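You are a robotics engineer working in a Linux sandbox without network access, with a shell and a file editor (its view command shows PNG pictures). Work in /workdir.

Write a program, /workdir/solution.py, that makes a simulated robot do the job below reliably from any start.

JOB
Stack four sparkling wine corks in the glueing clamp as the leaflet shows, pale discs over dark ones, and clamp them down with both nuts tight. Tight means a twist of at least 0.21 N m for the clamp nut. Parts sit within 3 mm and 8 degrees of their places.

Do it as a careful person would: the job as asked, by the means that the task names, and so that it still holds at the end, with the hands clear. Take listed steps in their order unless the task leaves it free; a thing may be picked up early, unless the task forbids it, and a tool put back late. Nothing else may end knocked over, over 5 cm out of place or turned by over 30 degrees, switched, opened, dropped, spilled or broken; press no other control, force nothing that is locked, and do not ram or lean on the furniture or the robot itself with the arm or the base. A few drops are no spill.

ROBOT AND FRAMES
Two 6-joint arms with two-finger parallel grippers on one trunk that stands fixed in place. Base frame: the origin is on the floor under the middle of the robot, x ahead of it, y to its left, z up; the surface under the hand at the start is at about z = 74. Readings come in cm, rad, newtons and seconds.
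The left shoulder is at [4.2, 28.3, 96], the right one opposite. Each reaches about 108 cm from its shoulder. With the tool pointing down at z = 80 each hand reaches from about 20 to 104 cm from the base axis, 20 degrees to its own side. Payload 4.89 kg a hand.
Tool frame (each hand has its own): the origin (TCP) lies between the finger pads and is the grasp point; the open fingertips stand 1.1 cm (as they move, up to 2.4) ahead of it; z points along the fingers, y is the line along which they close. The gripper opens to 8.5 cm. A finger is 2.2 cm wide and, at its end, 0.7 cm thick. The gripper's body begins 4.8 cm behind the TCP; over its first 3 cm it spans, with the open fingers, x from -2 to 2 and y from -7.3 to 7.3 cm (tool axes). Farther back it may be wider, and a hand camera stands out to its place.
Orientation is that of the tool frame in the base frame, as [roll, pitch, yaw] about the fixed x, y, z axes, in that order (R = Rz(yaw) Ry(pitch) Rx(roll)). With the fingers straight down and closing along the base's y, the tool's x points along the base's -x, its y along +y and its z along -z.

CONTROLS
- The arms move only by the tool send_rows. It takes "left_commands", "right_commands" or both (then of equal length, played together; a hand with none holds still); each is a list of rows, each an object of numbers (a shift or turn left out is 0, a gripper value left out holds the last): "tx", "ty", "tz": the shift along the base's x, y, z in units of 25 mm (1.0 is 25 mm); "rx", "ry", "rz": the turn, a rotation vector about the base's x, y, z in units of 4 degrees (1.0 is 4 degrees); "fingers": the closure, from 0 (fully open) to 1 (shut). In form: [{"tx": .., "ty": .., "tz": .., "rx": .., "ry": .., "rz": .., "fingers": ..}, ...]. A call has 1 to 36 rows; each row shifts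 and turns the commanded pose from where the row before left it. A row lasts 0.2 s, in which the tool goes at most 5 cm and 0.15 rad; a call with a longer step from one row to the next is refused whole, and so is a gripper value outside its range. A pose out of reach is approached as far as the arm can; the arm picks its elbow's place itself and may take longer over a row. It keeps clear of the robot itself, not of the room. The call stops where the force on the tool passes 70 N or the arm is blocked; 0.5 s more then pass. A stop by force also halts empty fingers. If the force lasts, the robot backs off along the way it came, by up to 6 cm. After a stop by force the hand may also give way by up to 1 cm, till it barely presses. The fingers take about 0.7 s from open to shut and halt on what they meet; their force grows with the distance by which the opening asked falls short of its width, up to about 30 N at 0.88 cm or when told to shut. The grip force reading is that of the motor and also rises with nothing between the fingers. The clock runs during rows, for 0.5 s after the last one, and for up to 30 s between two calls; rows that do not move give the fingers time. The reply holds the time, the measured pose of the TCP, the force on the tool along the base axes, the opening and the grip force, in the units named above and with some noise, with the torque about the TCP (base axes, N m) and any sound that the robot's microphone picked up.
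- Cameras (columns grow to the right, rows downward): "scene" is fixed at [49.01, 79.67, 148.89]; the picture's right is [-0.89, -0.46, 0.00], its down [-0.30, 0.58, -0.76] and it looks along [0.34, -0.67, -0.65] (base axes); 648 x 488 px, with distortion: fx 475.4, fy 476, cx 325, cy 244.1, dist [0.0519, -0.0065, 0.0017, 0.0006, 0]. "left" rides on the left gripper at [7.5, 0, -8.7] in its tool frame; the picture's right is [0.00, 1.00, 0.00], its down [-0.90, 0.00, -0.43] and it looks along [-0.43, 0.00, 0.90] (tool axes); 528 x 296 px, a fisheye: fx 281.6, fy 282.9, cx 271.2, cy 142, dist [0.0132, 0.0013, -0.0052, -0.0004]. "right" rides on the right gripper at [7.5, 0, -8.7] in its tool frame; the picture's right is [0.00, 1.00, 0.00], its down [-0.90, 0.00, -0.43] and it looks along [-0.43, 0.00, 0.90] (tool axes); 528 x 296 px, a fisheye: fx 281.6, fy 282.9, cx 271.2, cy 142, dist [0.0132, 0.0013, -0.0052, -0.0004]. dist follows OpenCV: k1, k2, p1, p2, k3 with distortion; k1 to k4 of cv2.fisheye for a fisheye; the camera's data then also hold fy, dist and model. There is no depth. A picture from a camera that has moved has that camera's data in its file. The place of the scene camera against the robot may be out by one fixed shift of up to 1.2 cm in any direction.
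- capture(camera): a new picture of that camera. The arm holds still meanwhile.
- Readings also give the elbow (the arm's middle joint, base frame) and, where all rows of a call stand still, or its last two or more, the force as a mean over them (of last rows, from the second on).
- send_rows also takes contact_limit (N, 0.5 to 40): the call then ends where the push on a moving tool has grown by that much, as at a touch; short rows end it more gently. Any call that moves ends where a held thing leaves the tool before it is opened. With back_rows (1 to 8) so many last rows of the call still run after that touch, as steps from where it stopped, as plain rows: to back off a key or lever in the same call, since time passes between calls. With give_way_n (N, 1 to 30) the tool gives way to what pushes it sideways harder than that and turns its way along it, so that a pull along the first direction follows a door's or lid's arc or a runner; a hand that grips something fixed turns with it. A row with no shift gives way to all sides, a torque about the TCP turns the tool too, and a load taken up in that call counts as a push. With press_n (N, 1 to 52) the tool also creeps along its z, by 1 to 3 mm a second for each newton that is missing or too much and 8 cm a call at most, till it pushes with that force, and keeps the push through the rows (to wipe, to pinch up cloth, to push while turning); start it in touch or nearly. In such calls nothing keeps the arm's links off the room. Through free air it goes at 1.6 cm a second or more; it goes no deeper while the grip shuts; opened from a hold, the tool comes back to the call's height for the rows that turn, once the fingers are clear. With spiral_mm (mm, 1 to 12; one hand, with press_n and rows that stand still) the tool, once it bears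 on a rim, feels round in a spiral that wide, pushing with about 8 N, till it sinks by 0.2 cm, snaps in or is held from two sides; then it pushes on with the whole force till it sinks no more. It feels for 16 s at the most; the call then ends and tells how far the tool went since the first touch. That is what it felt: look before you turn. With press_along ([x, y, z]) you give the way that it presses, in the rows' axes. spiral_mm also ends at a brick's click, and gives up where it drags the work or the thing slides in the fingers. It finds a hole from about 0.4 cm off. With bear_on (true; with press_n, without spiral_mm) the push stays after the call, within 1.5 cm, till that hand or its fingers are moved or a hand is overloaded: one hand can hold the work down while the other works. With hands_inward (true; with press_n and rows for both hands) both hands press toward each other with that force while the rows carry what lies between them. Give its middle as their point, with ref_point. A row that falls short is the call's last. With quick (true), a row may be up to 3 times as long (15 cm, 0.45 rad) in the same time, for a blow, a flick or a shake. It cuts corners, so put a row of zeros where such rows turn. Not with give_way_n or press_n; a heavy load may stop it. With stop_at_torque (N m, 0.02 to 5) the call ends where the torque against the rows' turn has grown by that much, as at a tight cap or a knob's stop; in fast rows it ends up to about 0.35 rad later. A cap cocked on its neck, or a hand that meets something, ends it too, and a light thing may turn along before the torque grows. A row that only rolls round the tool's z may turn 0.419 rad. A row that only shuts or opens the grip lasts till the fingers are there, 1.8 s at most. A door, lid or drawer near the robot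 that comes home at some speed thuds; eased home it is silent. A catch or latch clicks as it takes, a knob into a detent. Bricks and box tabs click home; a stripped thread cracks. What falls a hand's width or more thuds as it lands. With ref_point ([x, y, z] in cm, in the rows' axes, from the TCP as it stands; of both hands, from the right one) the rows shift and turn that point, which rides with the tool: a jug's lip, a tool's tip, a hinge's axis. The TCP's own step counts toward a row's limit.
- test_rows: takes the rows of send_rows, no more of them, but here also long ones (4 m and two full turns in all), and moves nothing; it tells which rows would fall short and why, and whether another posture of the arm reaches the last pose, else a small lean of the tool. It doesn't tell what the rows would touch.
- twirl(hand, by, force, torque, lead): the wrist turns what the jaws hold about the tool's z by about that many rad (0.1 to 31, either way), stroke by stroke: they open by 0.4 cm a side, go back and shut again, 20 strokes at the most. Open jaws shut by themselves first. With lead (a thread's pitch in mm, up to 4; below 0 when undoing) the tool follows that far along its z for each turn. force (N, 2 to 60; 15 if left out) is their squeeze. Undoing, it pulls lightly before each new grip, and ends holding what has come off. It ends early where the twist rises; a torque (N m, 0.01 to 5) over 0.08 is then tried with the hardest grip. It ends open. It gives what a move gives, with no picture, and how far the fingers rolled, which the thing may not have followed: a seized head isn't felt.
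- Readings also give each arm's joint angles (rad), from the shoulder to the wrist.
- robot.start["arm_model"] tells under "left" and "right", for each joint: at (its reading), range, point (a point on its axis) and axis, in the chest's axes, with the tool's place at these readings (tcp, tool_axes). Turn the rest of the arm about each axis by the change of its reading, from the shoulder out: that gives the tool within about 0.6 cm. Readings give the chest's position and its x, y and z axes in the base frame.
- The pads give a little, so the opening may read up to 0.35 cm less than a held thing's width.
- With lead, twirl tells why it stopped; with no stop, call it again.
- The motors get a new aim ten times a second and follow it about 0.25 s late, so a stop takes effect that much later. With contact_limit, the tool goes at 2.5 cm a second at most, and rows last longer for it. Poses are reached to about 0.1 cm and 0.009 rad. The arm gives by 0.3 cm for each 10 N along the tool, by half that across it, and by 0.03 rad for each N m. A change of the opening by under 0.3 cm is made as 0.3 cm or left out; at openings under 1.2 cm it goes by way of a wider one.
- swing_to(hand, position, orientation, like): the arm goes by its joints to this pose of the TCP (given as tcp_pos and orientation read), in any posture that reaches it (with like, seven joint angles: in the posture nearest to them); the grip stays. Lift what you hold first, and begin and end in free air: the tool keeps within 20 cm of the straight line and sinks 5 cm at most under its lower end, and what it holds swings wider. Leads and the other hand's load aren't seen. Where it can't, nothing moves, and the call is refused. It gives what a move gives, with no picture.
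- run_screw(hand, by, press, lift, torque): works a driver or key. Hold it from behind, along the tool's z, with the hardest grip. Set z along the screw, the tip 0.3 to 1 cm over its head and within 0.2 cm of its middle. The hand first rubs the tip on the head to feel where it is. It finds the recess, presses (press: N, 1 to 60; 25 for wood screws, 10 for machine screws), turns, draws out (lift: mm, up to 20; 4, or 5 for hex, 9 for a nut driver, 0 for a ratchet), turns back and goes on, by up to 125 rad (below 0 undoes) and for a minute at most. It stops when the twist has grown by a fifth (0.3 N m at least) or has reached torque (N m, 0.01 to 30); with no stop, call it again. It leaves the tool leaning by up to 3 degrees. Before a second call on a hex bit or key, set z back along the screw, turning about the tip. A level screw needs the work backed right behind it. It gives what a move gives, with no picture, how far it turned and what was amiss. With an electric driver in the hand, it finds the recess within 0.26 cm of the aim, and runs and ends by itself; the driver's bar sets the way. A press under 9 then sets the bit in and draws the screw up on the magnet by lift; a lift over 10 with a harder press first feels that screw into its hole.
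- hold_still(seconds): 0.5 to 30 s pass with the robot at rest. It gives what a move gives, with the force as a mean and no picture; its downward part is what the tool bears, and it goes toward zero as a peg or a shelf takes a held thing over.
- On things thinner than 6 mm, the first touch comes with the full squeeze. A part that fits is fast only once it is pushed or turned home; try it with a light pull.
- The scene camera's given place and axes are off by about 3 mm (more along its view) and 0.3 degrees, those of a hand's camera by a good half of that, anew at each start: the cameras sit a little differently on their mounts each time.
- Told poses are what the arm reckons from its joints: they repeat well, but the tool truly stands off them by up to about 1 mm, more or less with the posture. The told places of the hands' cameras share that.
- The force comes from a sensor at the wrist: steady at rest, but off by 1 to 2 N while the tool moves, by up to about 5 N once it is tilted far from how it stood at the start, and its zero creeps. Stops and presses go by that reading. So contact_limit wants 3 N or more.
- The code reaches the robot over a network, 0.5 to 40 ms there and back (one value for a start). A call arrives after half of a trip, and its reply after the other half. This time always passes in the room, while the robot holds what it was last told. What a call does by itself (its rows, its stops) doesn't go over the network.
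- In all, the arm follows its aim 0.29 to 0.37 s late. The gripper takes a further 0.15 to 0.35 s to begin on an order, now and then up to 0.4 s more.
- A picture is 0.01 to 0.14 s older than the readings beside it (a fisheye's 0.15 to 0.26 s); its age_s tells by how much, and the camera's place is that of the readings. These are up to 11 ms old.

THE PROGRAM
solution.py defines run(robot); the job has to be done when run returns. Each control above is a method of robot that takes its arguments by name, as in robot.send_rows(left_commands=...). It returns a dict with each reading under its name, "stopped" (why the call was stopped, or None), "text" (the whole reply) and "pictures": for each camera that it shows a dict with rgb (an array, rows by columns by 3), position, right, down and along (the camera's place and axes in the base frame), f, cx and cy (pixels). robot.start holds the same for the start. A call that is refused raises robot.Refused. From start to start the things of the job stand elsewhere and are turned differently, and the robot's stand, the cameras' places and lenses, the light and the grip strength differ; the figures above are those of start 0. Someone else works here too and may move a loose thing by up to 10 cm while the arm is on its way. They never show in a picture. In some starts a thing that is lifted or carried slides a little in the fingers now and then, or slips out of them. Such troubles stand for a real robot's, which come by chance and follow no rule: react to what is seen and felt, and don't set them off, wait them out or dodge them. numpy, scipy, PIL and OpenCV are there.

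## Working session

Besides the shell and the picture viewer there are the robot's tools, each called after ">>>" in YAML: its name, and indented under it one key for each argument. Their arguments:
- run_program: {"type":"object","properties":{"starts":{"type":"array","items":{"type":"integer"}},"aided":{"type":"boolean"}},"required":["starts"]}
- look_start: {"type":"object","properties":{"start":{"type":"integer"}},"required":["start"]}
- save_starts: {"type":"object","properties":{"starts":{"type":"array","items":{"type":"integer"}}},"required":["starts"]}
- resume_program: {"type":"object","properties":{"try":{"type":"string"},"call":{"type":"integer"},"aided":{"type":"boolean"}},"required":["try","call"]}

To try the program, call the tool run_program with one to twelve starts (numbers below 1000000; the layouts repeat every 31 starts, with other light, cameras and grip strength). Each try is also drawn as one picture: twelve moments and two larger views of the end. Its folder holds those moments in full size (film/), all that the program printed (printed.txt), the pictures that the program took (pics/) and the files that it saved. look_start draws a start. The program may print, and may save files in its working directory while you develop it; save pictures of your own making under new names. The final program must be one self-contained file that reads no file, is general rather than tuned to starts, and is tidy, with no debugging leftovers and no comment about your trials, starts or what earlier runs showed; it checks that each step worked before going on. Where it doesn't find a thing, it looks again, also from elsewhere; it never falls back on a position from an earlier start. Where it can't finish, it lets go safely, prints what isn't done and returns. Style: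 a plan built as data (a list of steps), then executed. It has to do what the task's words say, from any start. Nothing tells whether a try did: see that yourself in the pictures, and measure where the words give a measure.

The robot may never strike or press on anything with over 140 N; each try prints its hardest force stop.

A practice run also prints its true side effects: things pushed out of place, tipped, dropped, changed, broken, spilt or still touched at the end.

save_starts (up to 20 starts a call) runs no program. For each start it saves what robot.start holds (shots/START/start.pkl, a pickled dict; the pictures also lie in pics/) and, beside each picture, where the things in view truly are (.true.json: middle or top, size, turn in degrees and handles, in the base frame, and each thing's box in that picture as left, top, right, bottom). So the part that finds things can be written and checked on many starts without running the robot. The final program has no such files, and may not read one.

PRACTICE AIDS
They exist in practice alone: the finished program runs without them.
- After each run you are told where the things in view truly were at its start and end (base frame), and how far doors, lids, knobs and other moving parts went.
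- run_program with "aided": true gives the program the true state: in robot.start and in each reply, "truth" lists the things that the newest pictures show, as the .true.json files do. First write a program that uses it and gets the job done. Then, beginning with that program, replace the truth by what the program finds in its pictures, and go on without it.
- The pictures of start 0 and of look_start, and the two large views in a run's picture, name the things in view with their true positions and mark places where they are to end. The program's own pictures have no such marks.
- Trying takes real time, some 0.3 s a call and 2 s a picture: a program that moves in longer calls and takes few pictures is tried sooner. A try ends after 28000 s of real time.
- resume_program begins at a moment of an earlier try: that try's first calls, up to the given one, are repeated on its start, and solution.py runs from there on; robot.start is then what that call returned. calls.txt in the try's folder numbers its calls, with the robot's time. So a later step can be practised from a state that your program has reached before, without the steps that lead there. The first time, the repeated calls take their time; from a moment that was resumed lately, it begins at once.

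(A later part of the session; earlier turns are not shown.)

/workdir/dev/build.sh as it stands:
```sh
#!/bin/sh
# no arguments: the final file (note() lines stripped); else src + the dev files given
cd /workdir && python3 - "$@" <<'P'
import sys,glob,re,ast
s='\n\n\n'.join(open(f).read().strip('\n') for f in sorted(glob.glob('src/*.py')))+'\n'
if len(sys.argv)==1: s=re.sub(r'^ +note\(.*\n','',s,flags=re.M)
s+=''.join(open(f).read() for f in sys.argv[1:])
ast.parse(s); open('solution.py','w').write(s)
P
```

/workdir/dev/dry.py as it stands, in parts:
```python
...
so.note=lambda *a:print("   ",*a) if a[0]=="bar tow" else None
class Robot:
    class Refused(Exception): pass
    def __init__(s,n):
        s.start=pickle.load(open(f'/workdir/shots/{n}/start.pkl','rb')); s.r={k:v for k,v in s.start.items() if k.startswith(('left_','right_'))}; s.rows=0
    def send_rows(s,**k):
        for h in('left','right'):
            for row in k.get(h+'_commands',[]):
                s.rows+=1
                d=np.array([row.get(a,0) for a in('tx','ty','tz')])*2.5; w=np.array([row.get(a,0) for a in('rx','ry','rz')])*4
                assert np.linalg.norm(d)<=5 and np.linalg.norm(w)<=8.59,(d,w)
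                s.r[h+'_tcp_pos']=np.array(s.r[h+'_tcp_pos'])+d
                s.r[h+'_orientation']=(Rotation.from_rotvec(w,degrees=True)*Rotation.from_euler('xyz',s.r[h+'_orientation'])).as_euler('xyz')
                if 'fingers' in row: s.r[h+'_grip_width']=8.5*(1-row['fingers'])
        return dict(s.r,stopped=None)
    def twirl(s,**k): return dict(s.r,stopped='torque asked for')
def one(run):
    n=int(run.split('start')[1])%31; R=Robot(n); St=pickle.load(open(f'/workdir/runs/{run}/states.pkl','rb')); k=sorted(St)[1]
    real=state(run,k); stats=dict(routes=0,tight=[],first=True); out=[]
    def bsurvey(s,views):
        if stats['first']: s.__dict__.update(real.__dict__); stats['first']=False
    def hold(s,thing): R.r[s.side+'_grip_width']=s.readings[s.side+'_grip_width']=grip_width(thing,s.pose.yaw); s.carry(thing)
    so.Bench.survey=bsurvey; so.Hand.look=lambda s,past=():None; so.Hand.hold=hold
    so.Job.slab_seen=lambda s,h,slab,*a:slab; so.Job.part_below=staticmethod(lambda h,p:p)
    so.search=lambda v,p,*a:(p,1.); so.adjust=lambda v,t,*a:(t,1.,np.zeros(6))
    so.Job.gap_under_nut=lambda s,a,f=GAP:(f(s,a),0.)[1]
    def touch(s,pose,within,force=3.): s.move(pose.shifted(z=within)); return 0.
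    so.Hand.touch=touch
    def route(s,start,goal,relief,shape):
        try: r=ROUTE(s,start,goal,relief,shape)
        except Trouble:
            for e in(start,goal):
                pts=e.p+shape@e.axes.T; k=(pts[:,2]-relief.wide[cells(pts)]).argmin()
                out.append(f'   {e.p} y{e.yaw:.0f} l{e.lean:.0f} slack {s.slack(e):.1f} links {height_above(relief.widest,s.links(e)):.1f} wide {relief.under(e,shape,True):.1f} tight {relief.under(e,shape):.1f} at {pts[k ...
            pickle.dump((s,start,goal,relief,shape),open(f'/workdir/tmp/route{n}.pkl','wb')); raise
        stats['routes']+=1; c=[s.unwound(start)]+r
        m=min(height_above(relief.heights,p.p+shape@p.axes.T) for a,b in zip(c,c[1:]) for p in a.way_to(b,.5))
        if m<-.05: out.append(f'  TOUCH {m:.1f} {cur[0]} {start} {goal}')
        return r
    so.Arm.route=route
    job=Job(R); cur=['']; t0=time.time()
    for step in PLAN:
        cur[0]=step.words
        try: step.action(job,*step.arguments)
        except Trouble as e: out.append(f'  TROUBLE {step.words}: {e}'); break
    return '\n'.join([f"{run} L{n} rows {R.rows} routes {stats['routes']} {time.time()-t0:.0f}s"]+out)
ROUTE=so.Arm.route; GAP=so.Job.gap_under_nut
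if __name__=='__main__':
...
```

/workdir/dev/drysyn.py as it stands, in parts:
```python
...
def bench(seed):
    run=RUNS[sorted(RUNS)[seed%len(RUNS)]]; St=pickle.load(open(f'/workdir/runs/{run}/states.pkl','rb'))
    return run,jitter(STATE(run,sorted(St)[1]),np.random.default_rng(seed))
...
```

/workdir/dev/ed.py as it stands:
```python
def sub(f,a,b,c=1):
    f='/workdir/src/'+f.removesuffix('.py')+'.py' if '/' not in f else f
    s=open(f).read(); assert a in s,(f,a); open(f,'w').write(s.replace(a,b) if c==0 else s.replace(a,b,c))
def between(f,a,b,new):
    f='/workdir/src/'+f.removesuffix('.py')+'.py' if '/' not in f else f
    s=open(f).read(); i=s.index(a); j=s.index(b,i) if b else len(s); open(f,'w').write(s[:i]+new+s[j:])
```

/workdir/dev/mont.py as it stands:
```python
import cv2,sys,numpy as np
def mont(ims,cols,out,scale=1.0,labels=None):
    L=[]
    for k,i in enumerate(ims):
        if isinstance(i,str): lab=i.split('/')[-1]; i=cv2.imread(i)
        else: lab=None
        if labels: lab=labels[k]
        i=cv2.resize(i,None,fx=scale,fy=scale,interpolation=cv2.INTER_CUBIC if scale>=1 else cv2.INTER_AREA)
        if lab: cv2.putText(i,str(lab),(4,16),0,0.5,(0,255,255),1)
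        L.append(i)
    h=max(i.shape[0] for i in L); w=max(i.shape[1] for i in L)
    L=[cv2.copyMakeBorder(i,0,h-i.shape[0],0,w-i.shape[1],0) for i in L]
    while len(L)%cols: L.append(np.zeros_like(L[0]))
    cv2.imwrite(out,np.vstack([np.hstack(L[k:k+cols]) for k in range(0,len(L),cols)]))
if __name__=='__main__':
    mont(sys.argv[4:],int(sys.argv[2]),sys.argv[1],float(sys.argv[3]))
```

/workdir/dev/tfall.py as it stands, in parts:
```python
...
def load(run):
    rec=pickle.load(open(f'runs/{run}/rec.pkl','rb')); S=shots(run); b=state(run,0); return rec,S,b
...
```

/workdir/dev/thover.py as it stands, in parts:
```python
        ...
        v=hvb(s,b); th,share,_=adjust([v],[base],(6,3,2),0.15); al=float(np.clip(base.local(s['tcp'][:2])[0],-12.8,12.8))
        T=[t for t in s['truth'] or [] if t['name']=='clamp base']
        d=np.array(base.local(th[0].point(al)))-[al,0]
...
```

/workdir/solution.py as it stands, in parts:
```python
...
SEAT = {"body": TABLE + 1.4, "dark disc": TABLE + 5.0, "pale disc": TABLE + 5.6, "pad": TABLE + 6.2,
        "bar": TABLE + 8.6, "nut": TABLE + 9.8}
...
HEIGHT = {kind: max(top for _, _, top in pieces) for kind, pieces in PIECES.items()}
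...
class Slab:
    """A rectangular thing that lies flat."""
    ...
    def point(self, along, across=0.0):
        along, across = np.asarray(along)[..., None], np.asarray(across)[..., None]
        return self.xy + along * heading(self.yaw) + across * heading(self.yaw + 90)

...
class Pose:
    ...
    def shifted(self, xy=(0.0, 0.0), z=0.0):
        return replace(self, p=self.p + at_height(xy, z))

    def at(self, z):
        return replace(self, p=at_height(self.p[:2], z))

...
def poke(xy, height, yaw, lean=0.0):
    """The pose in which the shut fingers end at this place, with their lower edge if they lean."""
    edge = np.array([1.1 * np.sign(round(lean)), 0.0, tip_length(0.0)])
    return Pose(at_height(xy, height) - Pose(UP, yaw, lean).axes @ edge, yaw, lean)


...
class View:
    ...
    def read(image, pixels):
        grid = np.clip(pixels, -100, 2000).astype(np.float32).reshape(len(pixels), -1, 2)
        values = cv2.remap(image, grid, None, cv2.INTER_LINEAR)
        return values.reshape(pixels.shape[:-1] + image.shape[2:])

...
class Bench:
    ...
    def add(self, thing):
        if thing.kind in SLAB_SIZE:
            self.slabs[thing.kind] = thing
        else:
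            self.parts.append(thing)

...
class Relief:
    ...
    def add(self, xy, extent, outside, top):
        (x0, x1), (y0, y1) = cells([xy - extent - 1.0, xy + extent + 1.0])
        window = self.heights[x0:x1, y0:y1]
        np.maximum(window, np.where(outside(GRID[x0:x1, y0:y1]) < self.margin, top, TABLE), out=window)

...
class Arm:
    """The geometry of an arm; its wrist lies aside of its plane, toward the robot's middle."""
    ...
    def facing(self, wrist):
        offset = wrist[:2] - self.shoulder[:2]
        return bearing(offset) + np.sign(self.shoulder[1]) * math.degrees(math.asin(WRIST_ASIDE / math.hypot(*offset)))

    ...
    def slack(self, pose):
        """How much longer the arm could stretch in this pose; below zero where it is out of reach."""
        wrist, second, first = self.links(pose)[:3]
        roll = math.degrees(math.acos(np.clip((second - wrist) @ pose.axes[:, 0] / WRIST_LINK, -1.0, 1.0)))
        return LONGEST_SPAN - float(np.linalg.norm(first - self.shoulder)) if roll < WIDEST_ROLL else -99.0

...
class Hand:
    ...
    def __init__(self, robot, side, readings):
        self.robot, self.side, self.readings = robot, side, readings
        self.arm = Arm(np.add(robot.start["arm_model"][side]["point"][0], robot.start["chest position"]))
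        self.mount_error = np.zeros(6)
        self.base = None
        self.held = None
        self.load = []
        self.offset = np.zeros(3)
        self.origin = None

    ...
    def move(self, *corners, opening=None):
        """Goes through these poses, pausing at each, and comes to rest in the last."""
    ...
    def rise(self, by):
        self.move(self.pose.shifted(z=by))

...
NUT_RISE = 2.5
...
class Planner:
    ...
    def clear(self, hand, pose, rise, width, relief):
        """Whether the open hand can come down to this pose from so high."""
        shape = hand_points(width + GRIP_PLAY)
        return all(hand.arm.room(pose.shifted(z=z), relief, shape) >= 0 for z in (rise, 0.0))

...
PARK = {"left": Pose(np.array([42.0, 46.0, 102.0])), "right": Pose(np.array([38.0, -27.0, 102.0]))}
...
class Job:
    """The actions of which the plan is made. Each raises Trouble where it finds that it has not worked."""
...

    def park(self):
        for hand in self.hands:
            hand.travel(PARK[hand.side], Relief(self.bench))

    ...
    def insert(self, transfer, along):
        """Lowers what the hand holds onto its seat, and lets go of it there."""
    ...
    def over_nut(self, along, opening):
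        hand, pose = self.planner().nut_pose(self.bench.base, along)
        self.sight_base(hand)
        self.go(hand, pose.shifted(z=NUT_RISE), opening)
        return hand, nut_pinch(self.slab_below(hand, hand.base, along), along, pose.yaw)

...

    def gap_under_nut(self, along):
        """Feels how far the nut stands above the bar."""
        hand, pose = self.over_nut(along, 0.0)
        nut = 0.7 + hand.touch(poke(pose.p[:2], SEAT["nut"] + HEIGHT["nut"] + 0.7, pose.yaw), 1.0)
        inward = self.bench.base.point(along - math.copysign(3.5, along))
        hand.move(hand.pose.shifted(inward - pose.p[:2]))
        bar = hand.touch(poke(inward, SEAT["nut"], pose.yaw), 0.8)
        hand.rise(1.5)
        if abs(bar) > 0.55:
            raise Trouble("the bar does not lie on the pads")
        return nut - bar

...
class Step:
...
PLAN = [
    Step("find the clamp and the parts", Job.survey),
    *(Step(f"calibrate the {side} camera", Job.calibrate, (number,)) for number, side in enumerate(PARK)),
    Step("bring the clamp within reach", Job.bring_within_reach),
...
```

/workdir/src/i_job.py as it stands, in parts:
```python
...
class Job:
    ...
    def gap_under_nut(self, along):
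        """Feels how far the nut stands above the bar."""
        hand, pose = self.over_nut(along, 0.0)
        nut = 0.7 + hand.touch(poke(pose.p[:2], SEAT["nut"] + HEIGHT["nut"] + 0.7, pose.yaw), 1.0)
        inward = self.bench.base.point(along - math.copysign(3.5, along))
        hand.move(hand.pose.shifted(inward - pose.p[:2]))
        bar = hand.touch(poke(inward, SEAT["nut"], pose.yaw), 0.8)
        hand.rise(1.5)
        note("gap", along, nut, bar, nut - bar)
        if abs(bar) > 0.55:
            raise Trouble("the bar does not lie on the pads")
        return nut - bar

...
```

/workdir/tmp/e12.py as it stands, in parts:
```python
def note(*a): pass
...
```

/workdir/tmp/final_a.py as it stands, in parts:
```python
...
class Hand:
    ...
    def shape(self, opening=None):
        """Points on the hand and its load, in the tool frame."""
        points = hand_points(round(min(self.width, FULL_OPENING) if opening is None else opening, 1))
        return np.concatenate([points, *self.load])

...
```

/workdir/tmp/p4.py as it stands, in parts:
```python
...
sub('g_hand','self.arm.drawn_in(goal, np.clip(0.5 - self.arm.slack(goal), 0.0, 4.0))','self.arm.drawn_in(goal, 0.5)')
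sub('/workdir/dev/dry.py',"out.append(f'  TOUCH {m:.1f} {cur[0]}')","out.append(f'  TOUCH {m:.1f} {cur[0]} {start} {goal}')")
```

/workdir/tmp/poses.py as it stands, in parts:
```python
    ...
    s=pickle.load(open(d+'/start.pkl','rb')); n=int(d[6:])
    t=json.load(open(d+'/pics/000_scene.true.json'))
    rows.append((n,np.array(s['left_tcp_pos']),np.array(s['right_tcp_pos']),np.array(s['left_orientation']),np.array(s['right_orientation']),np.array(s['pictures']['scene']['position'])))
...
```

View /workdir/runs/035_start117/film.png

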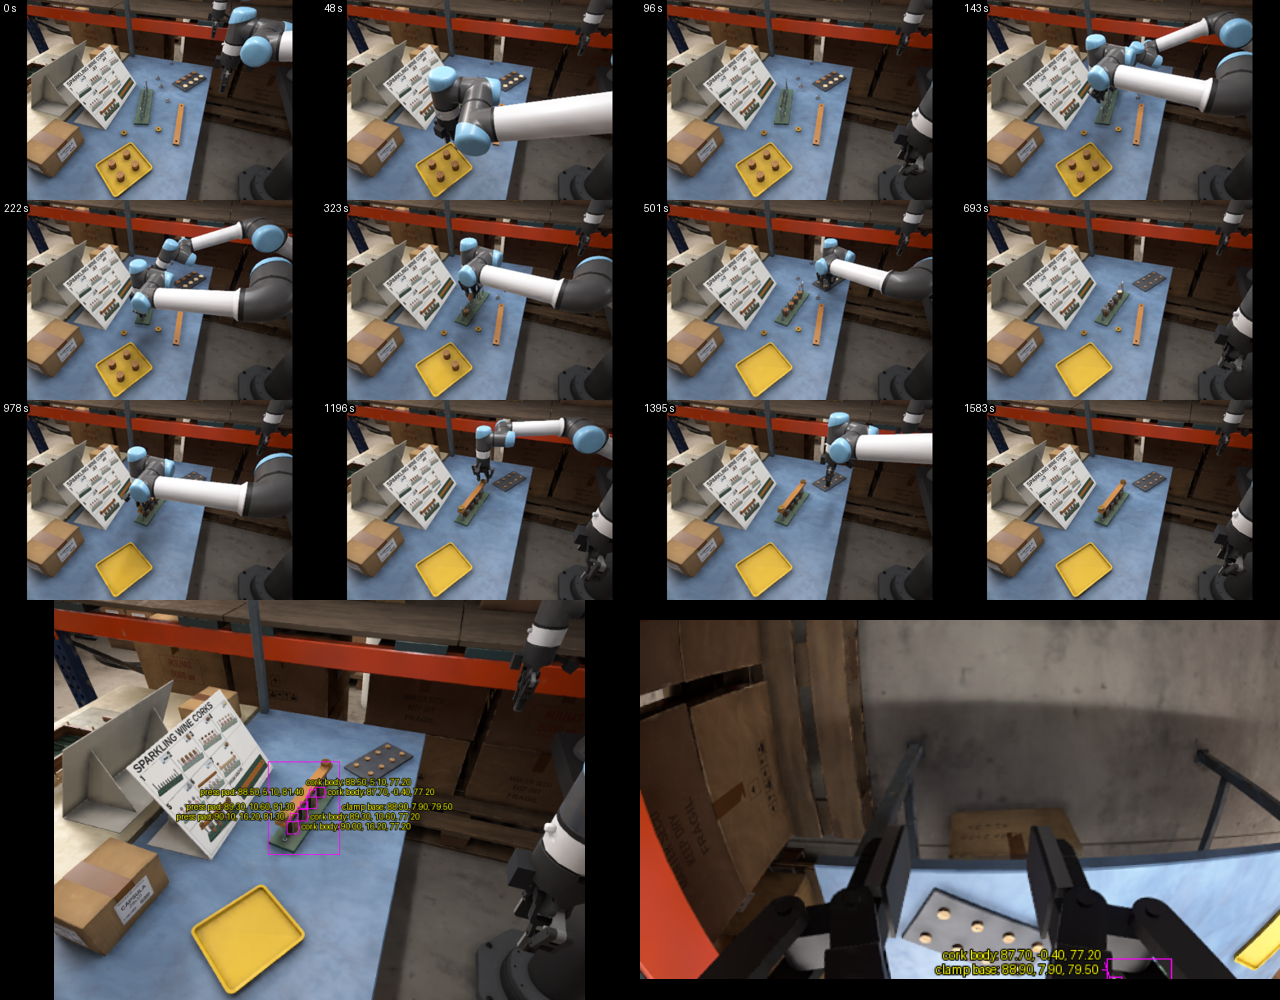

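```bash
cd /workdir && python3 - <<'P'
import sys,pickle,json,glob,numpy as np
sys.path.insert(0,'.')
import solution as S
np.set_printoptions(precision=2,suppress=True,linewidth=200)
arm=S.Arm(np.array([6,-42,96.]))
s=pickle.load(open('shots/115/start.pkl','rb')); arm=S.Arm(np.add(s["arm_model"]['right']["point"][0], s["chest position"])); print(arm.shoulder)
base=S.Slab('base',np.array([88.9,7.9]),82.)
stud,inw=base.point(-12.8),base.point(-9.3); yaw=arm.facing(stud)
for lean in(0,10): print(lean,[round(arm.slack(S.poke(p,86.9,yaw,lean)),2) for p in(stud,inw)])
for run in('035_start113','035_start123'):
    fs=sorted(glob.glob(f'runs/{run}/pics/*.json'))
    print(run)
    print(' '.join(f"{f.split('/')[-1][:5]}{np.round(json.load(open(f))['position']).astype(int).tolist()}".replace(' ','') for f in fs[20:85]))
P
```

```text
[  5.99 -41.99  96.01]
0 [0.42, -1.49]
10 [4.14, 2.2]
035_start113
055_l[83,24,95] 062_l[70,40,93] 069_l[83,3,95] 075_l[80,37,93] 082_l[83,-2,95] 088_l[74,34,93] 094_l[83,-8,95] 100_l[78,-11,88] 106_l[83,5,89] 113_r[73,8,98] 115_r[69,-29,89] 121_r[83,0,90] 128_r[85,-30,91] 134_r[83,-4,92] 147_l[62,46,106] 149_l[76,37,104] 151_l[74,15,104] 153_l[62,6,106] 157_r[71,-8,104] 159_r[75,-27,104] 161_r[63,-22,106] 164_r[86,-15,91] 166_r[79,-22,91] 168_r[87,-28,91] 172_l[73,8,98] 174_l[83,-2,98] 181_l[83,-2,98] 190_r[73,8,98] 193_r[81,-19,92] 198_r[83,13,93] 205_r[85,-29,92] 211_r[83,-8,93] 217_l[75,-7,91] 223_l[84,26,92] 228_l[72,-12,91] 234_l[84,20,92] 240_r[77,-32,91] 246_r[83,-4,92] 252_r[74,-35,92] 258_r[83,-8,93] 265_l[92,9,92] 271_l[84,9,95] 276_l[76,18,98] 283_l[85,9,91] 289_l[84,20,93] 294_l[76,13,98] 303_r[91,-15,88] 308_r[83,-6,91] 314_l[76,8,98] 323_r[69,-29,89] 332_l[63,46,106] 334_l[76,37,104] 337_l[74,15,104] 339_l[62,6,106] 342_r[71,-8,104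] 344_r[75,-27,104] 346_r[62,-22,106] 348_r[77,-26,84] 350_r[60,-30,85] 354_l[73,8,97] 356_l[83,-8,98] 363_l[83,-8,98] 380_r[67,-10,90] 382_r[60,-18,90] 384_r[69,-23,90]
035_start123
056_l[88,22,95] 060_r[67,14,96] 077_l[62,46,106] 079_l[76,37,104] 081_l[74,15,104] 083_l[62,6,106] 087_r[71,-8,104] 089_r[75,-27,104] 091_r[62,-22,106] 095_l[79,11,98] 097_l[71,47,93] 104_l[62,46,106] 106_l[76,37,104] 109_l[74,15,104] 111_l[62,6,106] 114_r[71,-8,104] 117_r[75,-27,104] 119_r[62,-22,106] 123_l[79,50,91] 125_l[73,42,91] 128_l[82,37,91] 130_l[83,65,91] 132_l[78,56,91] 135_l[88,53,91] 138_r[73,-28,85] 140_r[62,-29,85] 144_l[77,54,91] 146_l[71,45,91] 148_l[81,41,91] 151_l[79,11,98] 153_l[80,22,98] 161_l[80,22,98] 168_l[74,54,93] 174_l[80,22,95] 181_l[72,43,93] 186_l[74,22,95] 193_l[64,48,93] 198_l[69,22,95] 205_l[63,41,93] 210_l[63,22,95] 218_l[71,-13,91] 223_l[78,22,92] 229_l[69,-14,91] 234_l[73,22,92] 241_r[79,7,95] 243_r[68,-31,89] 248_r[66,22,90] 255_r[69,-25,91] 260_r[62,22,92] 268_l[65,-19,91] 273_l[78,22,92] 279_l[64,-19,92] 284_l[75,22,93] 289_l[64,-14,92] 295_l[69,22,93] 301_r[62,-30,91] 306_r[62,22,92] 314_l[59,-3,92] 319_l[80,22,95] 325_l[80,22,98] 333_r[73,-32,87] 339_r[70,22,89] 346_l[75,23,98] 353_l[74,22,98] 365_l[62,46,106]
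```

```bash
cd /workdir && python3 dev/mont.py tmp/m.png 2 1.2 runs/035_start113/pics/{128_right,134_right,164_right,193_right}.png runs/035_start123/pics/{333_right,339_right,346_left,353_left}.png; sed -n '126,147p' runs/035_start113/calls.txt | tr '\n' ' '; echo; sed -n '331,366p' runs/035_start123/calls.txt | tr '\n' ' '
```

```text
126 265.7 s send_rows 127 269.1 s send_rows 128 269.1 s capture 129 271.1 s send_rows 130 271.1 s capture 131 273.0 s send_rows 132 273.0 s capture 133 283.6 s send_rows 134 283.6 s capture 135 287.4 s send_rows 136 287.4 s capture 137 291.2 s send_rows 138 291.2 s capture 139 295.6 s send_rows 140 299.5 s send_rows 141 299.5 s capture 142 302.9 s send_rows 143 302.9 s capture 144 307.2 s send_rows 145 308.4 s send_rows 146 309.8 s send_rows 147 310.8 s send_rows 
331 727.1 s capture 332 729.3 s send_rows 333 729.3 s capture 334 731.2 s send_rows 335 731.2 s capture 336 743.0 s send_rows 337 747.3 s send_rows 338 747.3 s capture 339 751.2 s send_rows 340 751.2 s capture 341 755.2 s send_rows 342 755.2 s capture 343 757.3 s send_rows 344 757.3 s capture 345 760.9 s send_rows 346 760.9 s capture 347 764.2 s send_rows 348 765.5 s send_rows 349 766.8 s send_rows 350 767.9 s send_rows 351 769.2 s send_rows 352 770.5 s send_rows 353 770.5 s capture 354 774.6 s send_rows 355 776.1 s send_rows 356 777.6 s send_rows 357 778.7 s send_rows 358 780.0 s send_rows 359 782.2 s send_rows 360 782.2 s capture 361 785.9 s send_rows 362 787.2 s send_rows 363 788.7 s send_rows 364 790.8 s send_rows 365 790.8 s capture 366 793.0 s send_rows 
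```

View /workdir/tmp/m.png

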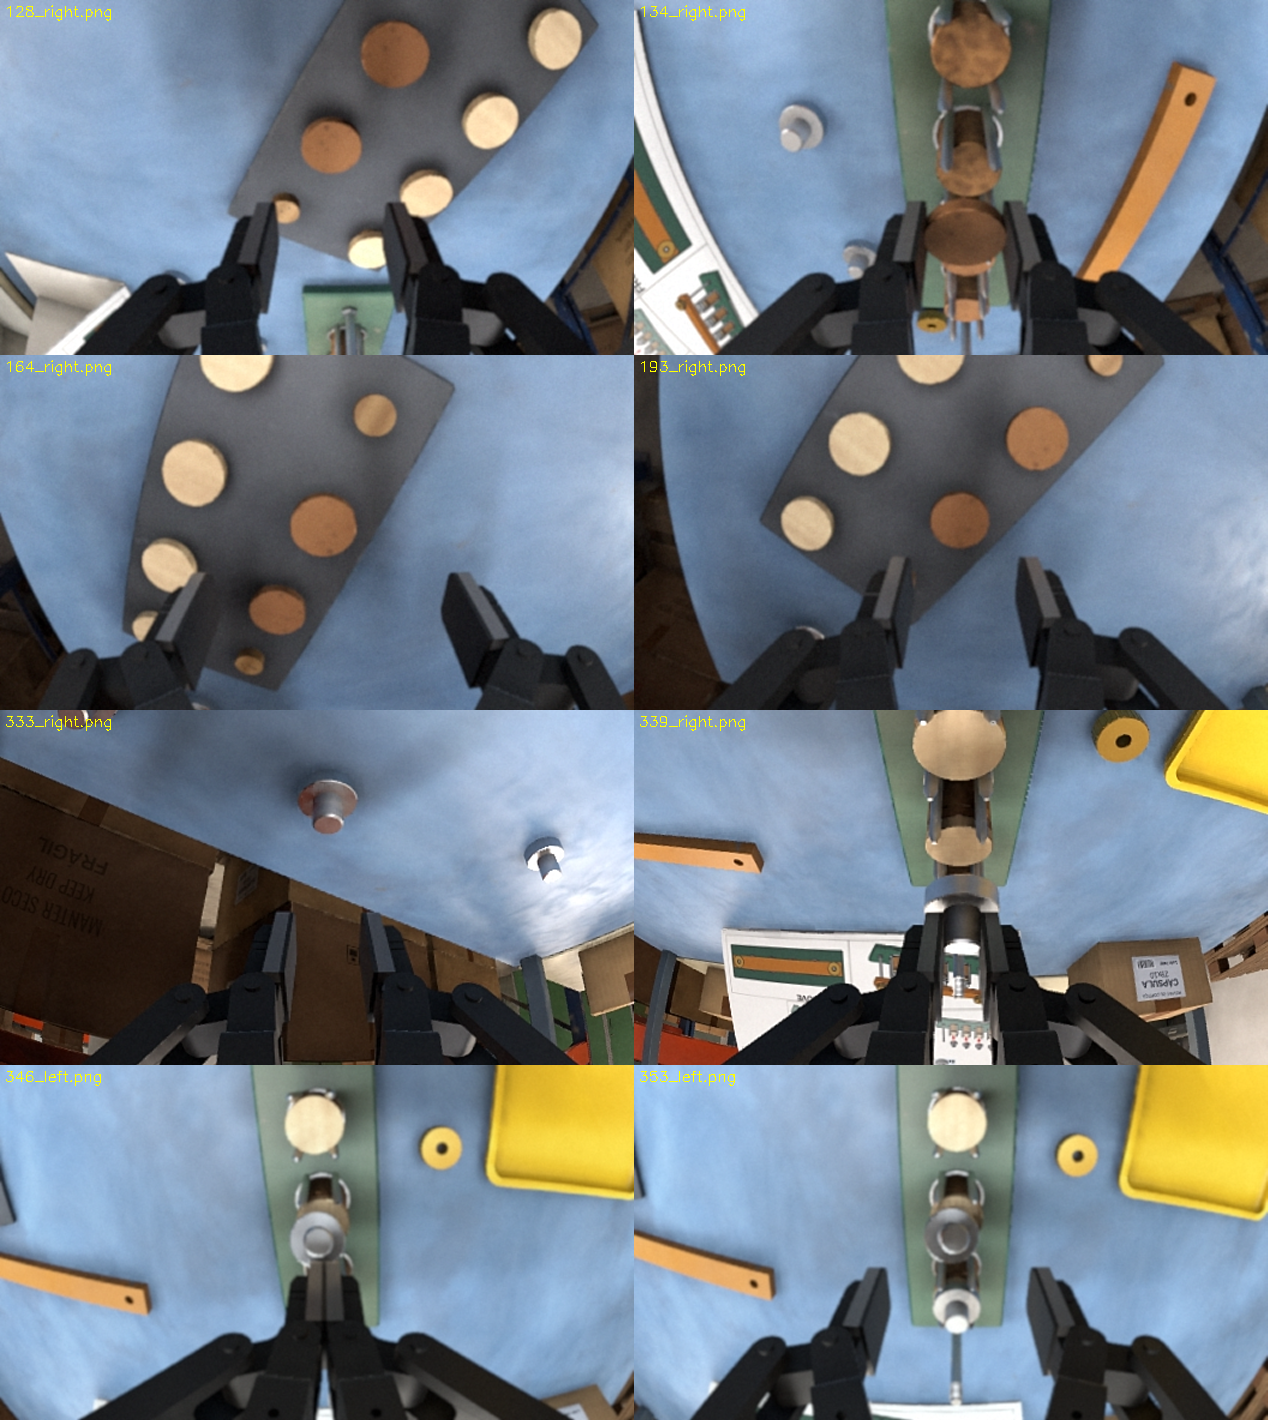

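```bash
cd /workdir && python3 - <<'P'
import sys; sys.path.insert(0,'dev')
from ed import *
sub('i_job','''    def park(self):
''','''    def withdraw(self):
        """Draws the hands in, level at first, since one may begin above the rack's shelf."""
        for hand in self.hands:
            hand.move(PARK[hand.side].at(hand.pose.p[2]), PARK[hand.side])

    def park(self):
''')
sub('i_job','''    Step("find the clamp and the parts", Job.survey),
''','''    Step("draw the hands in", Job.withdraw),
    Step("find the clamp and the parts", Job.survey),
''')
between('i_job','    def gap_under_nut','        hand.rise(1.5)','''    def gap_under_nut(self, along):
        """Feels how far the nut stands above the bar beside it; the hand leans where it has to, to reach that."""
        hand, pose = self.over_nut(along, 0.0)
        inward = self.bench.base.point(along - math.copysign(3.5, along))
        lean = 0.0 if hand.arm.slack(pose.shifted(inward - pose.p[:2], NUT_RISE)) >= 0.0 else 10.0
        nut = 0.7 + hand.touch(poke(pose.p[:2], SEAT["nut"] + HEIGHT["nut"] + 0.7, pose.yaw, lean), 1.0)
        hand.move(hand.pose.shifted(inward - pose.p[:2]))
        bar = hand.touch(poke(inward, SEAT["nut"], pose.yaw, lean), 0.8)
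''')
sub('i_job','note("gap", along, nut, bar, nut - bar)','note("gap", along, lean, nut, bar, nut - bar)')
s=open('dev/dry.py').read()
s=s.replace("""                if 'fingers' in row:""","""                if HANDS:
                    hd=HANDS[h=='right']; hd.readings.update(s.r); sl=hd.arm.slack(hd.pose)
                    if sl<-.5 and sl<WORST.get((CUR[0],h),(0,))[0]: WORST[CUR[0],h]=(round(sl,1),sys._getframe(3).f_code.co_name,sys._getframe(4).f_code.co_name,sys._getframe(5).f_code.co_name)
                if 'fingers' in row:""")
s=s.replace("class Robot:","HANDS=[]; WORST={}; CUR=['']\nclass Robot:")
s=s.replace("job=Job(R); cur=['']; t0","job=Job(R); HANDS[:]=job.hands; WORST.clear(); cur=CUR; t0")
s=s.replace("""    return '\\n'.join([f"{run} L""","""    out+=[f'  REACH {k} {v}' for k,v in WORST.items()]
    return '\\n'.join([f"{run} L""")
open('dev/dry.py','w').write(s)
P
grep -n "k=sorted(St)" dev/*.py; cat dev/drymix.py | head -50; sh dev/build.sh /dev/null; sed -n '/def gap_under_nut/,/return nut - bar/p' solution.py; timeout 550 python3 dev/dry.py 2>&1 | tail -70
```

```text
dev/dry.py:27:    n=int(run.split('start')[1])%31; R=Robot(n); St=pickle.load(open(f'/workdir/runs/{run}/states.pkl','rb')); k=sorted(St)[1]
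"""dry runs on layouts mixed from the real ones: drymix.py FIRST LAST [procs] | a,b,c x"""
import sys; sys.path.insert(0,'/workdir/dev')
import dry
from drysyn import *
def gap(a,c):
    pa,pc=a.body()[:,:2],c.body()[:,:2]
    return min(c.outside(pa).min() if isinstance(c,Slab) else (np.linalg.norm(pa-c.xy,axis=1)-1.5).min(), a.outside(pc).min() if isinstance(a,Slab) else 99)
REAL={n:STATE(r,sorted(pickle.load(open(f'/workdir/runs/{r}/states.pkl','rb')))[1]) for n,r in RUNS.items()}
def mix(seed):
    rng=np.random.default_rng(seed); n=int(rng.choice(list(REAL))); src=lambda:REAL[int(rng.choice(list(REAL)))]
    while True:
        b=Bench(); b.rim,b.fixed=REAL[n].rim,REAL[n].fixed; tall=grown(b.fixed.astype('f4'),1.0)>TABLE; placed=[]
        def ok(m): pts=m.body()[:,:2]; return pts[:,0].min()>b.rim[0,0]+.5 and not tall[cells(pts)].any() and all(gap(m,o)>1.2 for o in placed)
        good=True
        for k in ('base','cork tray','disc tray','bar','pad','pad','pad','pad','nut','nut'):
            for i in range(60):
                s=src(); t=s.loose(k)[int(rng.integers(len(s.loose(k))))]; m=t.moved(np.array([*rng.normal(0,1.2,2),rng.normal(0,4)*(k in SLAB_SIZE)]))
                if ok(m) and min(distance(m.xy,h) for h in((6,42),(6,-42)))<106.8: break
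            else: good=False; break
            placed.append(m); b.add(m)
            if 'tray' in k: b.parts+=[Part(p.kind,at_height(m.point(*t.local(p.xy)),p.foot)) for p in s.parts if p.foot>TABLE and t.outside(p.xy)<0]
        if good: return RUNS[n],b
NUDGE=so.Job.nudge
def nudge(s,bar):
    hand,along,start,push=s.planned(Planner.nudge,bar); NUDGE(s,bar); d=push@heading(bar.yaw+90)
    s.bench.add(so.nudged(bar,along,d-np.sign(d)*NUDGE_GAP)); print('   nudge',bar.xy,along,push)
so.Job.nudge=nudge
def go(seed):
    run,b=mix(seed); dry.state=lambda *a:b
    try: return f'seed {seed} '+one(run)
    except Exception as e: return f'seed {seed} {run} CRASH {e!r}'
if __name__=='__main__':
    seeds=range(int(sys.argv[1]),int(sys.argv[2])) if ',' not in sys.argv[1] else [int(a) for a in sys.argv[1].split(',') if a]
    with Pool(int(sys.argv[3]) if len(sys.argv)>3 and sys.argv[3]!='x' else 2) as P:
        for r in P.imap(go,seeds): print(r,flush=True)
    def gap_under_nut(self, along):
        """Feels how far the nut stands above the bar beside it; the hand leans where it has to, to reach that."""
        hand, pose = self.over_nut(along, 0.0)
        inward = self.bench.base.point(along - math.copysign(3.5, along))
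        lean = 0.0 if hand.arm.slack(pose.shifted(inward - pose.p[:2], NUT_RISE)) >= 0.0 else 10.0
        nut = 0.7 + hand.touch(poke(pose.p[:2], SEAT["nut"] + HEIGHT["nut"] + 0.7, pose.yaw, lean), 1.0)
        hand.move(hand.pose.shifted(inward - pose.p[:2]))
        bar = hand.touch(poke(inward, SEAT["nut"], pose.yaw, lean), 0.8)
        hand.rise(1.5)
        note("gap", along, lean, nut, bar, nut - bar)
        if abs(bar) > 0.55:
            raise Trouble("the bar does not lie on the pads")
        return nut - bar
033_start0 L0 rows 1954 routes 84 12s
030_start63 L1 rows 1871 routes 83 10s
  REACH ('put a pad into cage 1', 'left') (-0.6, 'move', 'travel', 'go')
  REACH ('put a pad into cage 3', 'right') (-0.6, 'move', 'travel', 'go')
030_start64 L2 rows 2346 routes 97 19s
032_start65 L3 rows 2097 routes 89 12s
  REACH ('put a pad into cage 1', 'left') (-0.6, 'move', 'travel', 'go')
032_start66 L4 rows 2113 routes 89 13s
  REACH ('put a pad into cage 1', 'right') (-0.5, 'move', 'travel', 'go')
  REACH ('put a pad into cage 1', 'left') (-0.6, 'move', 'travel', 'go')
030_start67 L5 rows 2049 routes 87 13s
  REACH ('put a pale disc into cage 1', 'left') (-0.5, 'move', 'travel', 'go')
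030_start68 L6 rows 2151 routes 89 13s
034_start100 L7 rows 2275 routes 101 27s
  REACH ('put a dark disc into cage 4', 'right') (-0.5, 'move', 'travel', 'go')
034_start101 L8 rows 2024 routes 87 12s
  REACH ('put a pale disc into cage 1', 'right') (-0.5, 'move', 'travel', 'go')
  REACH ('put a pad into cage 1', 'right') (-0.5, 'move', 'travel', 'go')
  REACH ('put a pad into cage 1', 'left') (-0.5, 'move', 'travel', 'go')
034_start102 L9 rows 2149 routes 101 20s
  REACH ('put a pale disc into cage 1', 'left') (-0.6, 'move', 'travel', 'go')
  REACH ('put a pad into cage 1', 'left') (-0.5, 'move', 'travel', 'go')
034_start103 L10 rows 2304 routes 104 18s
034_start104 L11 rows 2070 routes 87 12s
034_start105 L12 rows 2082 routes 89 13s
  REACH ('put a pale disc into cage 1', 'right') (-0.5, 'move', 'travel', 'go')
  REACH ('put a pad into cage 1', 'right') (-0.5, 'move', 'travel', 'go')
034_start106 L13 rows 2094 routes 89 14s
  REACH ('put a pale disc into cage 1', 'right') (-0.5, 'move', 'travel', 'go')
  REACH ('put a pad into cage 1', 'right') (-0.5, 'move', 'travel', 'go')
  REACH ('put a pad into cage 4', 'right') (-0.5, 'move', 'travel', 'go')
034_start107 L14 rows 1814 routes 78 10s
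  REACH ('put a pale disc into cage 1', 'right') (-0.5, 'move', 'travel', 'go')
  REACH ('put a pad into cage 1', 'right') (-0.5, 'move', 'travel', 'go')
034_start108 L15 rows 2058 routes 87 12s
  REACH ('put a pale disc into cage 1', 'right') (-0.5, 'move', 'travel', 'go')
  REACH ('put a pad into cage 1', 'right') (-0.5, 'move', 'travel', 'go')
  REACH ('put a pad into cage 4', 'right') (-0.5, 'move', 'travel', 'go')
034_start109 L16 rows 2467 routes 108 22s
034_start110 L17 rows 2020 routes 87 13s
  REACH ('put a pale disc into cage 1', 'right') (-0.6, 'move', 'travel', 'go')
  REACH ('put a pad into cage 1', 'right') (-0.6, 'move', 'travel', 'go')
034_start111 L18 rows 2069 routes 89 14s
027_start50 L19 rows 2471 routes 108 21s
  REACH ('put a pale disc into cage 1', 'right') (-0.6, 'move', 'travel', 'go')
  REACH ('put a pad into cage 1', 'right') (-0.6, 'move', 'travel', 'go')
029_start51 L20 rows 2093 routes 87 12s
  REACH ('put a pale disc into cage 1', 'left') (-0.5, 'move', 'travel', 'go')
  REACH ('put a pad into cage 1', 'left') (-0.6, 'move', 'travel', 'go')
033_start21 L21 rows 2234 routes 97 18s
031_start22 L22 rows 2066 routes 87 11s
029_start54 L23 rows 2006 routes 93 27s
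033_start24 L24 rows 2481 routes 108 22s
027_start56 L25 rows 2533 routes 110 28s
032_start88 L26 rows 2074 routes 87 13s
  REACH ('put a pale disc into cage 1', 'right') (-0.5, 'move', 'travel', 'go')
  REACH ('put a pad into cage 1', 'right') (-0.5, 'move', 'travel', 'go')
  REACH ('put a pad into cage 4', 'right') (-0.5, 'move', 'travel', 'go')
029_start58 L27 rows 2438 routes 108 21s
029_start59 L28 rows 2047 routes 97 18s
  REACH ('put a pale disc into cage 1', 'right') (-0.5, 'move', 'travel', 'go')
  REACH ('put a pad into cage 1', 'right') (-0.5, 'move', 'travel', 'go')
029_start60 L29 rows 2006 routes 98 21s
029_start61 L30 rows 2238 routes 104 24s
```

```bash
cd /workdir && sed -i "s/sl<-.5 and/sl<-.65 and/; s/k=sorted(St)\[1\]/k=first(St)/; s/^HANDS=\[\]/first=lambda St:min(k for k in St if St[k]['step'].startswith('calibrate'))\nHANDS=[]/" dev/dry.py && sed -i "s/sorted(pickle.load(open(f'\/workdir\/runs\/{r}\/states.pkl','rb')))\[1\]/dry.first(pickle.load(open(f'\/workdir\/runs\/{r}\/states.pkl','rb')))/" dev/drymix.py && grep -n "\[1\]" dev/drysyn.py; python3 - <<'P'
import pickle,glob,json,numpy as np
np.set_printoptions(precision=2,suppress=True,linewidth=200)
D={}
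for d in sorted(glob.glob('shots/*'),key=lambda d:int(d.split('/')[1])):
    n=int(d[6:]); t=json.load(open(d+'/pics/000_scene.true.json')); s=pickle.load(open(d+'/start.pkl','rb'))
    t=t if isinstance(t,list) else t.get('things',t)
    D[n]=(t,s)
print(D[0][0][0] if isinstance(D[0][0],list) else D[0][0])
def base(t):
    b=[x for x in t if x['name']=='clamp base'] 
    return b[0] if b else None
sh=[]
for n,(t,s) in D.items():
    if n>30:
        a,b=base(t),base(D[n%31][0])
        if a and b:
            k=[k for k in a if 'turn' in k][0]
            sh.append([*np.subtract(a['middle'],b['middle']),(a[k]-b[k]+180)%360-180])
sh=np.array(sh); print('shift',len(sh),sh.min(0),sh.max(0),sh.std(0))
print('base z',{base(t)['middle'][2] for t,s in D.values() if base(t)})
for c in('left','right'):
    v=np.array([[s['pictures'][c][k] for k in('f','fy','cx','cy')]+list(s['pictures'][c]['rgb'].shape[:2])+list(s['pictures'][c]['dist']) for t,s in D.values()]); print(c,v.min(0),v.max(0),{s['pictures'][c]['model'] for t,s in D.values()})
    off=[]
    from scipy.spatial.transform import Rotation as R
    for t,s in D.values():
        A=R.from_euler('xyz',s[c+'_orientation']).as_matrix(); p=s['pictures'][c]; off.append([*(np.subtract(p['position'],s[c+'_tcp_pos'])@A),*(np.array(p['along'])@A)])
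    off=np.array(off); print(off.min(0),off.max(0))
    m=np.array([s['pictures'][c]['rgb'].reshape(-1,3).mean(0) for t,s in D.values()]); print('mean',m.min(0),m.max(0))
v=np.array([s['chest position'] for t,s in D.values()]); print(v.min(0),v.max(0))
P
```

```text
8:    if r[:3] not in('026',) and len(pickle.load(open(f'/workdir/runs/{r}/states.pkl','rb')))>2: RUNS[int(r.split('start')[1])%31]=r
27:    return run,jitter(STATE(run,sorted(St)[1]),np.random.default_rng(seed))
33:    seeds=range(int(sys.argv[1]),int(sys.argv[2])) if ',' not in sys.argv[1] else [int(a) for a in sys.argv[1].split(',') if a]
{'name': 'clamp base', 'centre': [77.8, 15.3, 79.5], 'size': [30.0, 8.0, 11.0], 'yaw': 89.0, 'tilt': 0, 'foot_top_z': [74.0, 85.0], 'box': [291, 216, 387, 344]}Traceback (most recent call last):
  File "<stdin>", line 17, in <module>
IndexError: list index out of range
```

```bash
cd /workdir && sed -i "s/STATE(run,sorted(St)\[1\])/STATE(run,dry.first(St))/" dev/drysyn.py && cat > tmp/vary.py <<'P'
import pickle,glob,json,numpy as np
from scipy.spatial.transform import Rotation as R
np.set_printoptions(precision=2,suppress=True,linewidth=200)
D={}
for d in sorted(glob.glob('shots/*'),key=lambda d:int(d.split('/')[1])):
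    n=int(d[6:]); t=json.load(open(d+'/pics/000_scene.true.json')); s=pickle.load(open(d+'/start.pkl','rb'))
    D[n]=(t if isinstance(t,list) else t.get('things',t),s)
def base(t):
    b=[x for x in t if x['name']=='clamp base'] 
    return b[0] if b else None
sh=[]
for n,(t,s) in D.items():
    if n>30:
        a,b=base(t),base(D[n%31][0])
        if a and b: sh.append([*np.subtract(a['centre'],b['centre']),(a['yaw']-b['yaw']+180)%360-180])
sh=np.array(sh); print('shift',len(sh),sh.min(0),sh.max(0),sh.std(0))
print('base z',{base(t)['centre'][2] for t,s in D.values() if base(t)})
for c in('left','right'):
    v=np.array([[s['pictures'][c][k] for k in('f','fy','cx','cy')]+list(s['pictures'][c]['rgb'].shape[:2])+list(s['pictures'][c]['dist']) for t,s in D.values()]); print(c,v.min(0),v.max(0),{s['pictures'][c]['model'] for t,s in D.values()})
    off=[]
    for t,s in D.values():
        A=R.from_euler('xyz',s[c+'_orientation']).as_matrix(); p=s['pictures'][c]; off.append([*(np.subtract(p['position'],s[c+'_tcp_pos'])@A),*(np.array(p['along'])@A)])
    off=np.array(off); print(off.min(0),off.max(0))
    m=np.array([s['pictures'][c]['rgb'].reshape(-1,3).mean(0) for t,s in D.values()]); print('mean',m.min(0),m.max(0))
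    o=np.argsort(m.mean(1)); K=np.array(list(D)); print('dark',K[o[:6]],m.mean(1)[o[:6]],'bright',K[o[-6:]],m.mean(1)[o[-6:]])
v=np.array([s['chest position'] for t,s in D.values()]); print(v.min(0),v.max(0))
P
python3 tmp/vary.py
```

```text
shift 101 [0. 0. 0. 0.] [0. 0. 0. 0.] [0. 0. 0. 0.]
base z {79.5}
left [281.6  282.9  271.2  142.   296.   528.     0.01   0.    -0.01  -0.  ] [281.6  282.9  271.2  142.   296.   528.     0.01   0.    -0.01  -0.  ] {'fisheye'}
[ 7.41 -0.1  -8.78 -0.43 -0.    0.9 ] [ 7.63  0.12 -8.72 -0.43  0.    0.9 ]
mean [102.2  107.58 112.83] [175.41 177.11 176.35]
dark [1046 1010 1000 1094 1039 1091] [107.54 113.31 123.44 126.89 126.94 127.79] bright [1031 1020 1090   29 1042    2] [169.01 170.14 171.34 171.92 173.46 174.82]
right [281.6  282.9  271.2  142.   296.   528.     0.01   0.    -0.01  -0.  ] [281.6  282.9  271.2  142.   296.   528.     0.01   0.    -0.01  -0.  ] {'fisheye'}
[ 7.41 -0.12 -8.85 -0.43 -0.    0.9 ] [ 7.62  0.12 -8.77 -0.43  0.    0.9 ]
mean [86.47 82.67 81.79] [159.45 151.41 156.83]
dark [1012 1085 1047 1093   12 1081] [ 83.96  85.76  93.55  99.1  100.39 100.88] bright [   0 1046 1011 1032 1021 1094] [144.37 144.7  145.62 146.71 148.87 149.36]
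[-0.02 -0.02 95.97] [ 0.02  0.02 96.02]
```

```bash
cd /workdir && cat > tmp/light.py <<'P'
import pickle,glob,json,numpy as np,cv2,sys
sys.path.insert(0,'dev'); from mont import mont
np.set_printoptions(precision=2,suppress=True,linewidth=200)
F={}
for d in sorted(glob.glob('shots/*'),key=lambda d:int(d.split('/')[1])):
    n=int(d[6:]); s=pickle.load(open(d+'/start.pkl','rb'))
    for c in('left','right'):
        im=np.asarray(s['pictures'][c]['rgb'],np.float32); p=im.reshape(-1,3)
        t=p[(p[:,2]>1.08*p[:,0])&(p[:,2]>90)&(p[:,2]<250)]
        if len(t)<3000: print('few',n,c,len(t)); continue
        m=np.median(t/t.mean(1,keepdims=True),0); g=im.mean(2)
        noise=np.median(np.abs(g-cv2.GaussianBlur(g,(0,0),1.0))); sharp=np.percentile(np.abs(cv2.Laplacian(cv2.GaussianBlur(g,(0,0),.7),-1)),99.5)
        F[n,c]=[m[2]-m[0],m[1],np.median(t.mean(1)),(p.max(1)>=253).mean(),noise,sharp]
K=list(F); V=np.array([F[k] for k in K]); pick=[]
for i,name in enumerate(('blue','green','level','over','noise','sharp')):
    o=np.argsort(V[:,i]); print(name,[(K[j][0],K[j][1][0],round(float(V[j,i]),2)) for j in (*o[:4],*o[-4:])]); pick+=[K[o[0]],K[o[-1]]]
mont([f'shots/{n}/pics/000_{c}.png' for n,c in pick],3,'tmp/m.png',.8,[f'{n}{c[0]}' for n,c in pick])
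P
python3 tmp/light.py
```

```text
few 115 right 2060
blue [(1078, 'r', 0.12), (1054, 'r', 0.12), (1058, 'l', 0.15), (1059, 'r', 0.16), (1015, 'l', 0.35), (1010, 'r', 0.36), (22, 'r', 0.39), (9, 'r', 0.41)]
green [(1071, 'r', 0.96), (1003, 'r', 0.97), (1020, 'r', 0.98), (1038, 'r', 0.98), (1094, 'l', 1.02), (1078, 'r', 1.02), (14, 'l', 1.02), (1096, 'l', 1.02)]
level [(1085, 'r', 131.0), (1076, 'l', 140.33), (1046, 'l', 140.67), (1012, 'r', 149.0), (14, 'r', 218.67), (115, 'l', 219.0), (1082, 'r', 219.0), (1055, 'l', 219.33)]
over [(0, 'l', 0.0), (1, 'l', 0.0), (24, 'r', 0.0), (23, 'l', 0.0), (1090, 'l', 0.43), (1082, 'l', 0.46), (29, 'l', 0.46), (2, 'l', 0.49)]
noise [(1009, 'r', 0.47), (24, 'r', 0.47), (1067, 'r', 0.48), (2, 'l', 0.49), (1023, 'l', 1.49), (1097, 'l', 1.52), (1080, 'l', 1.53), (15, 'l', 1.57)]
sharp [(1085, 'r', 17.4), (1047, 'r', 20.91), (24, 'r', 22.63), (1099, 'r', 23.22), (1004, 'r', 62.3), (1073, 'l', 65.41), (29, 'l', 66.2), (21, 'l', 66.97)]
```

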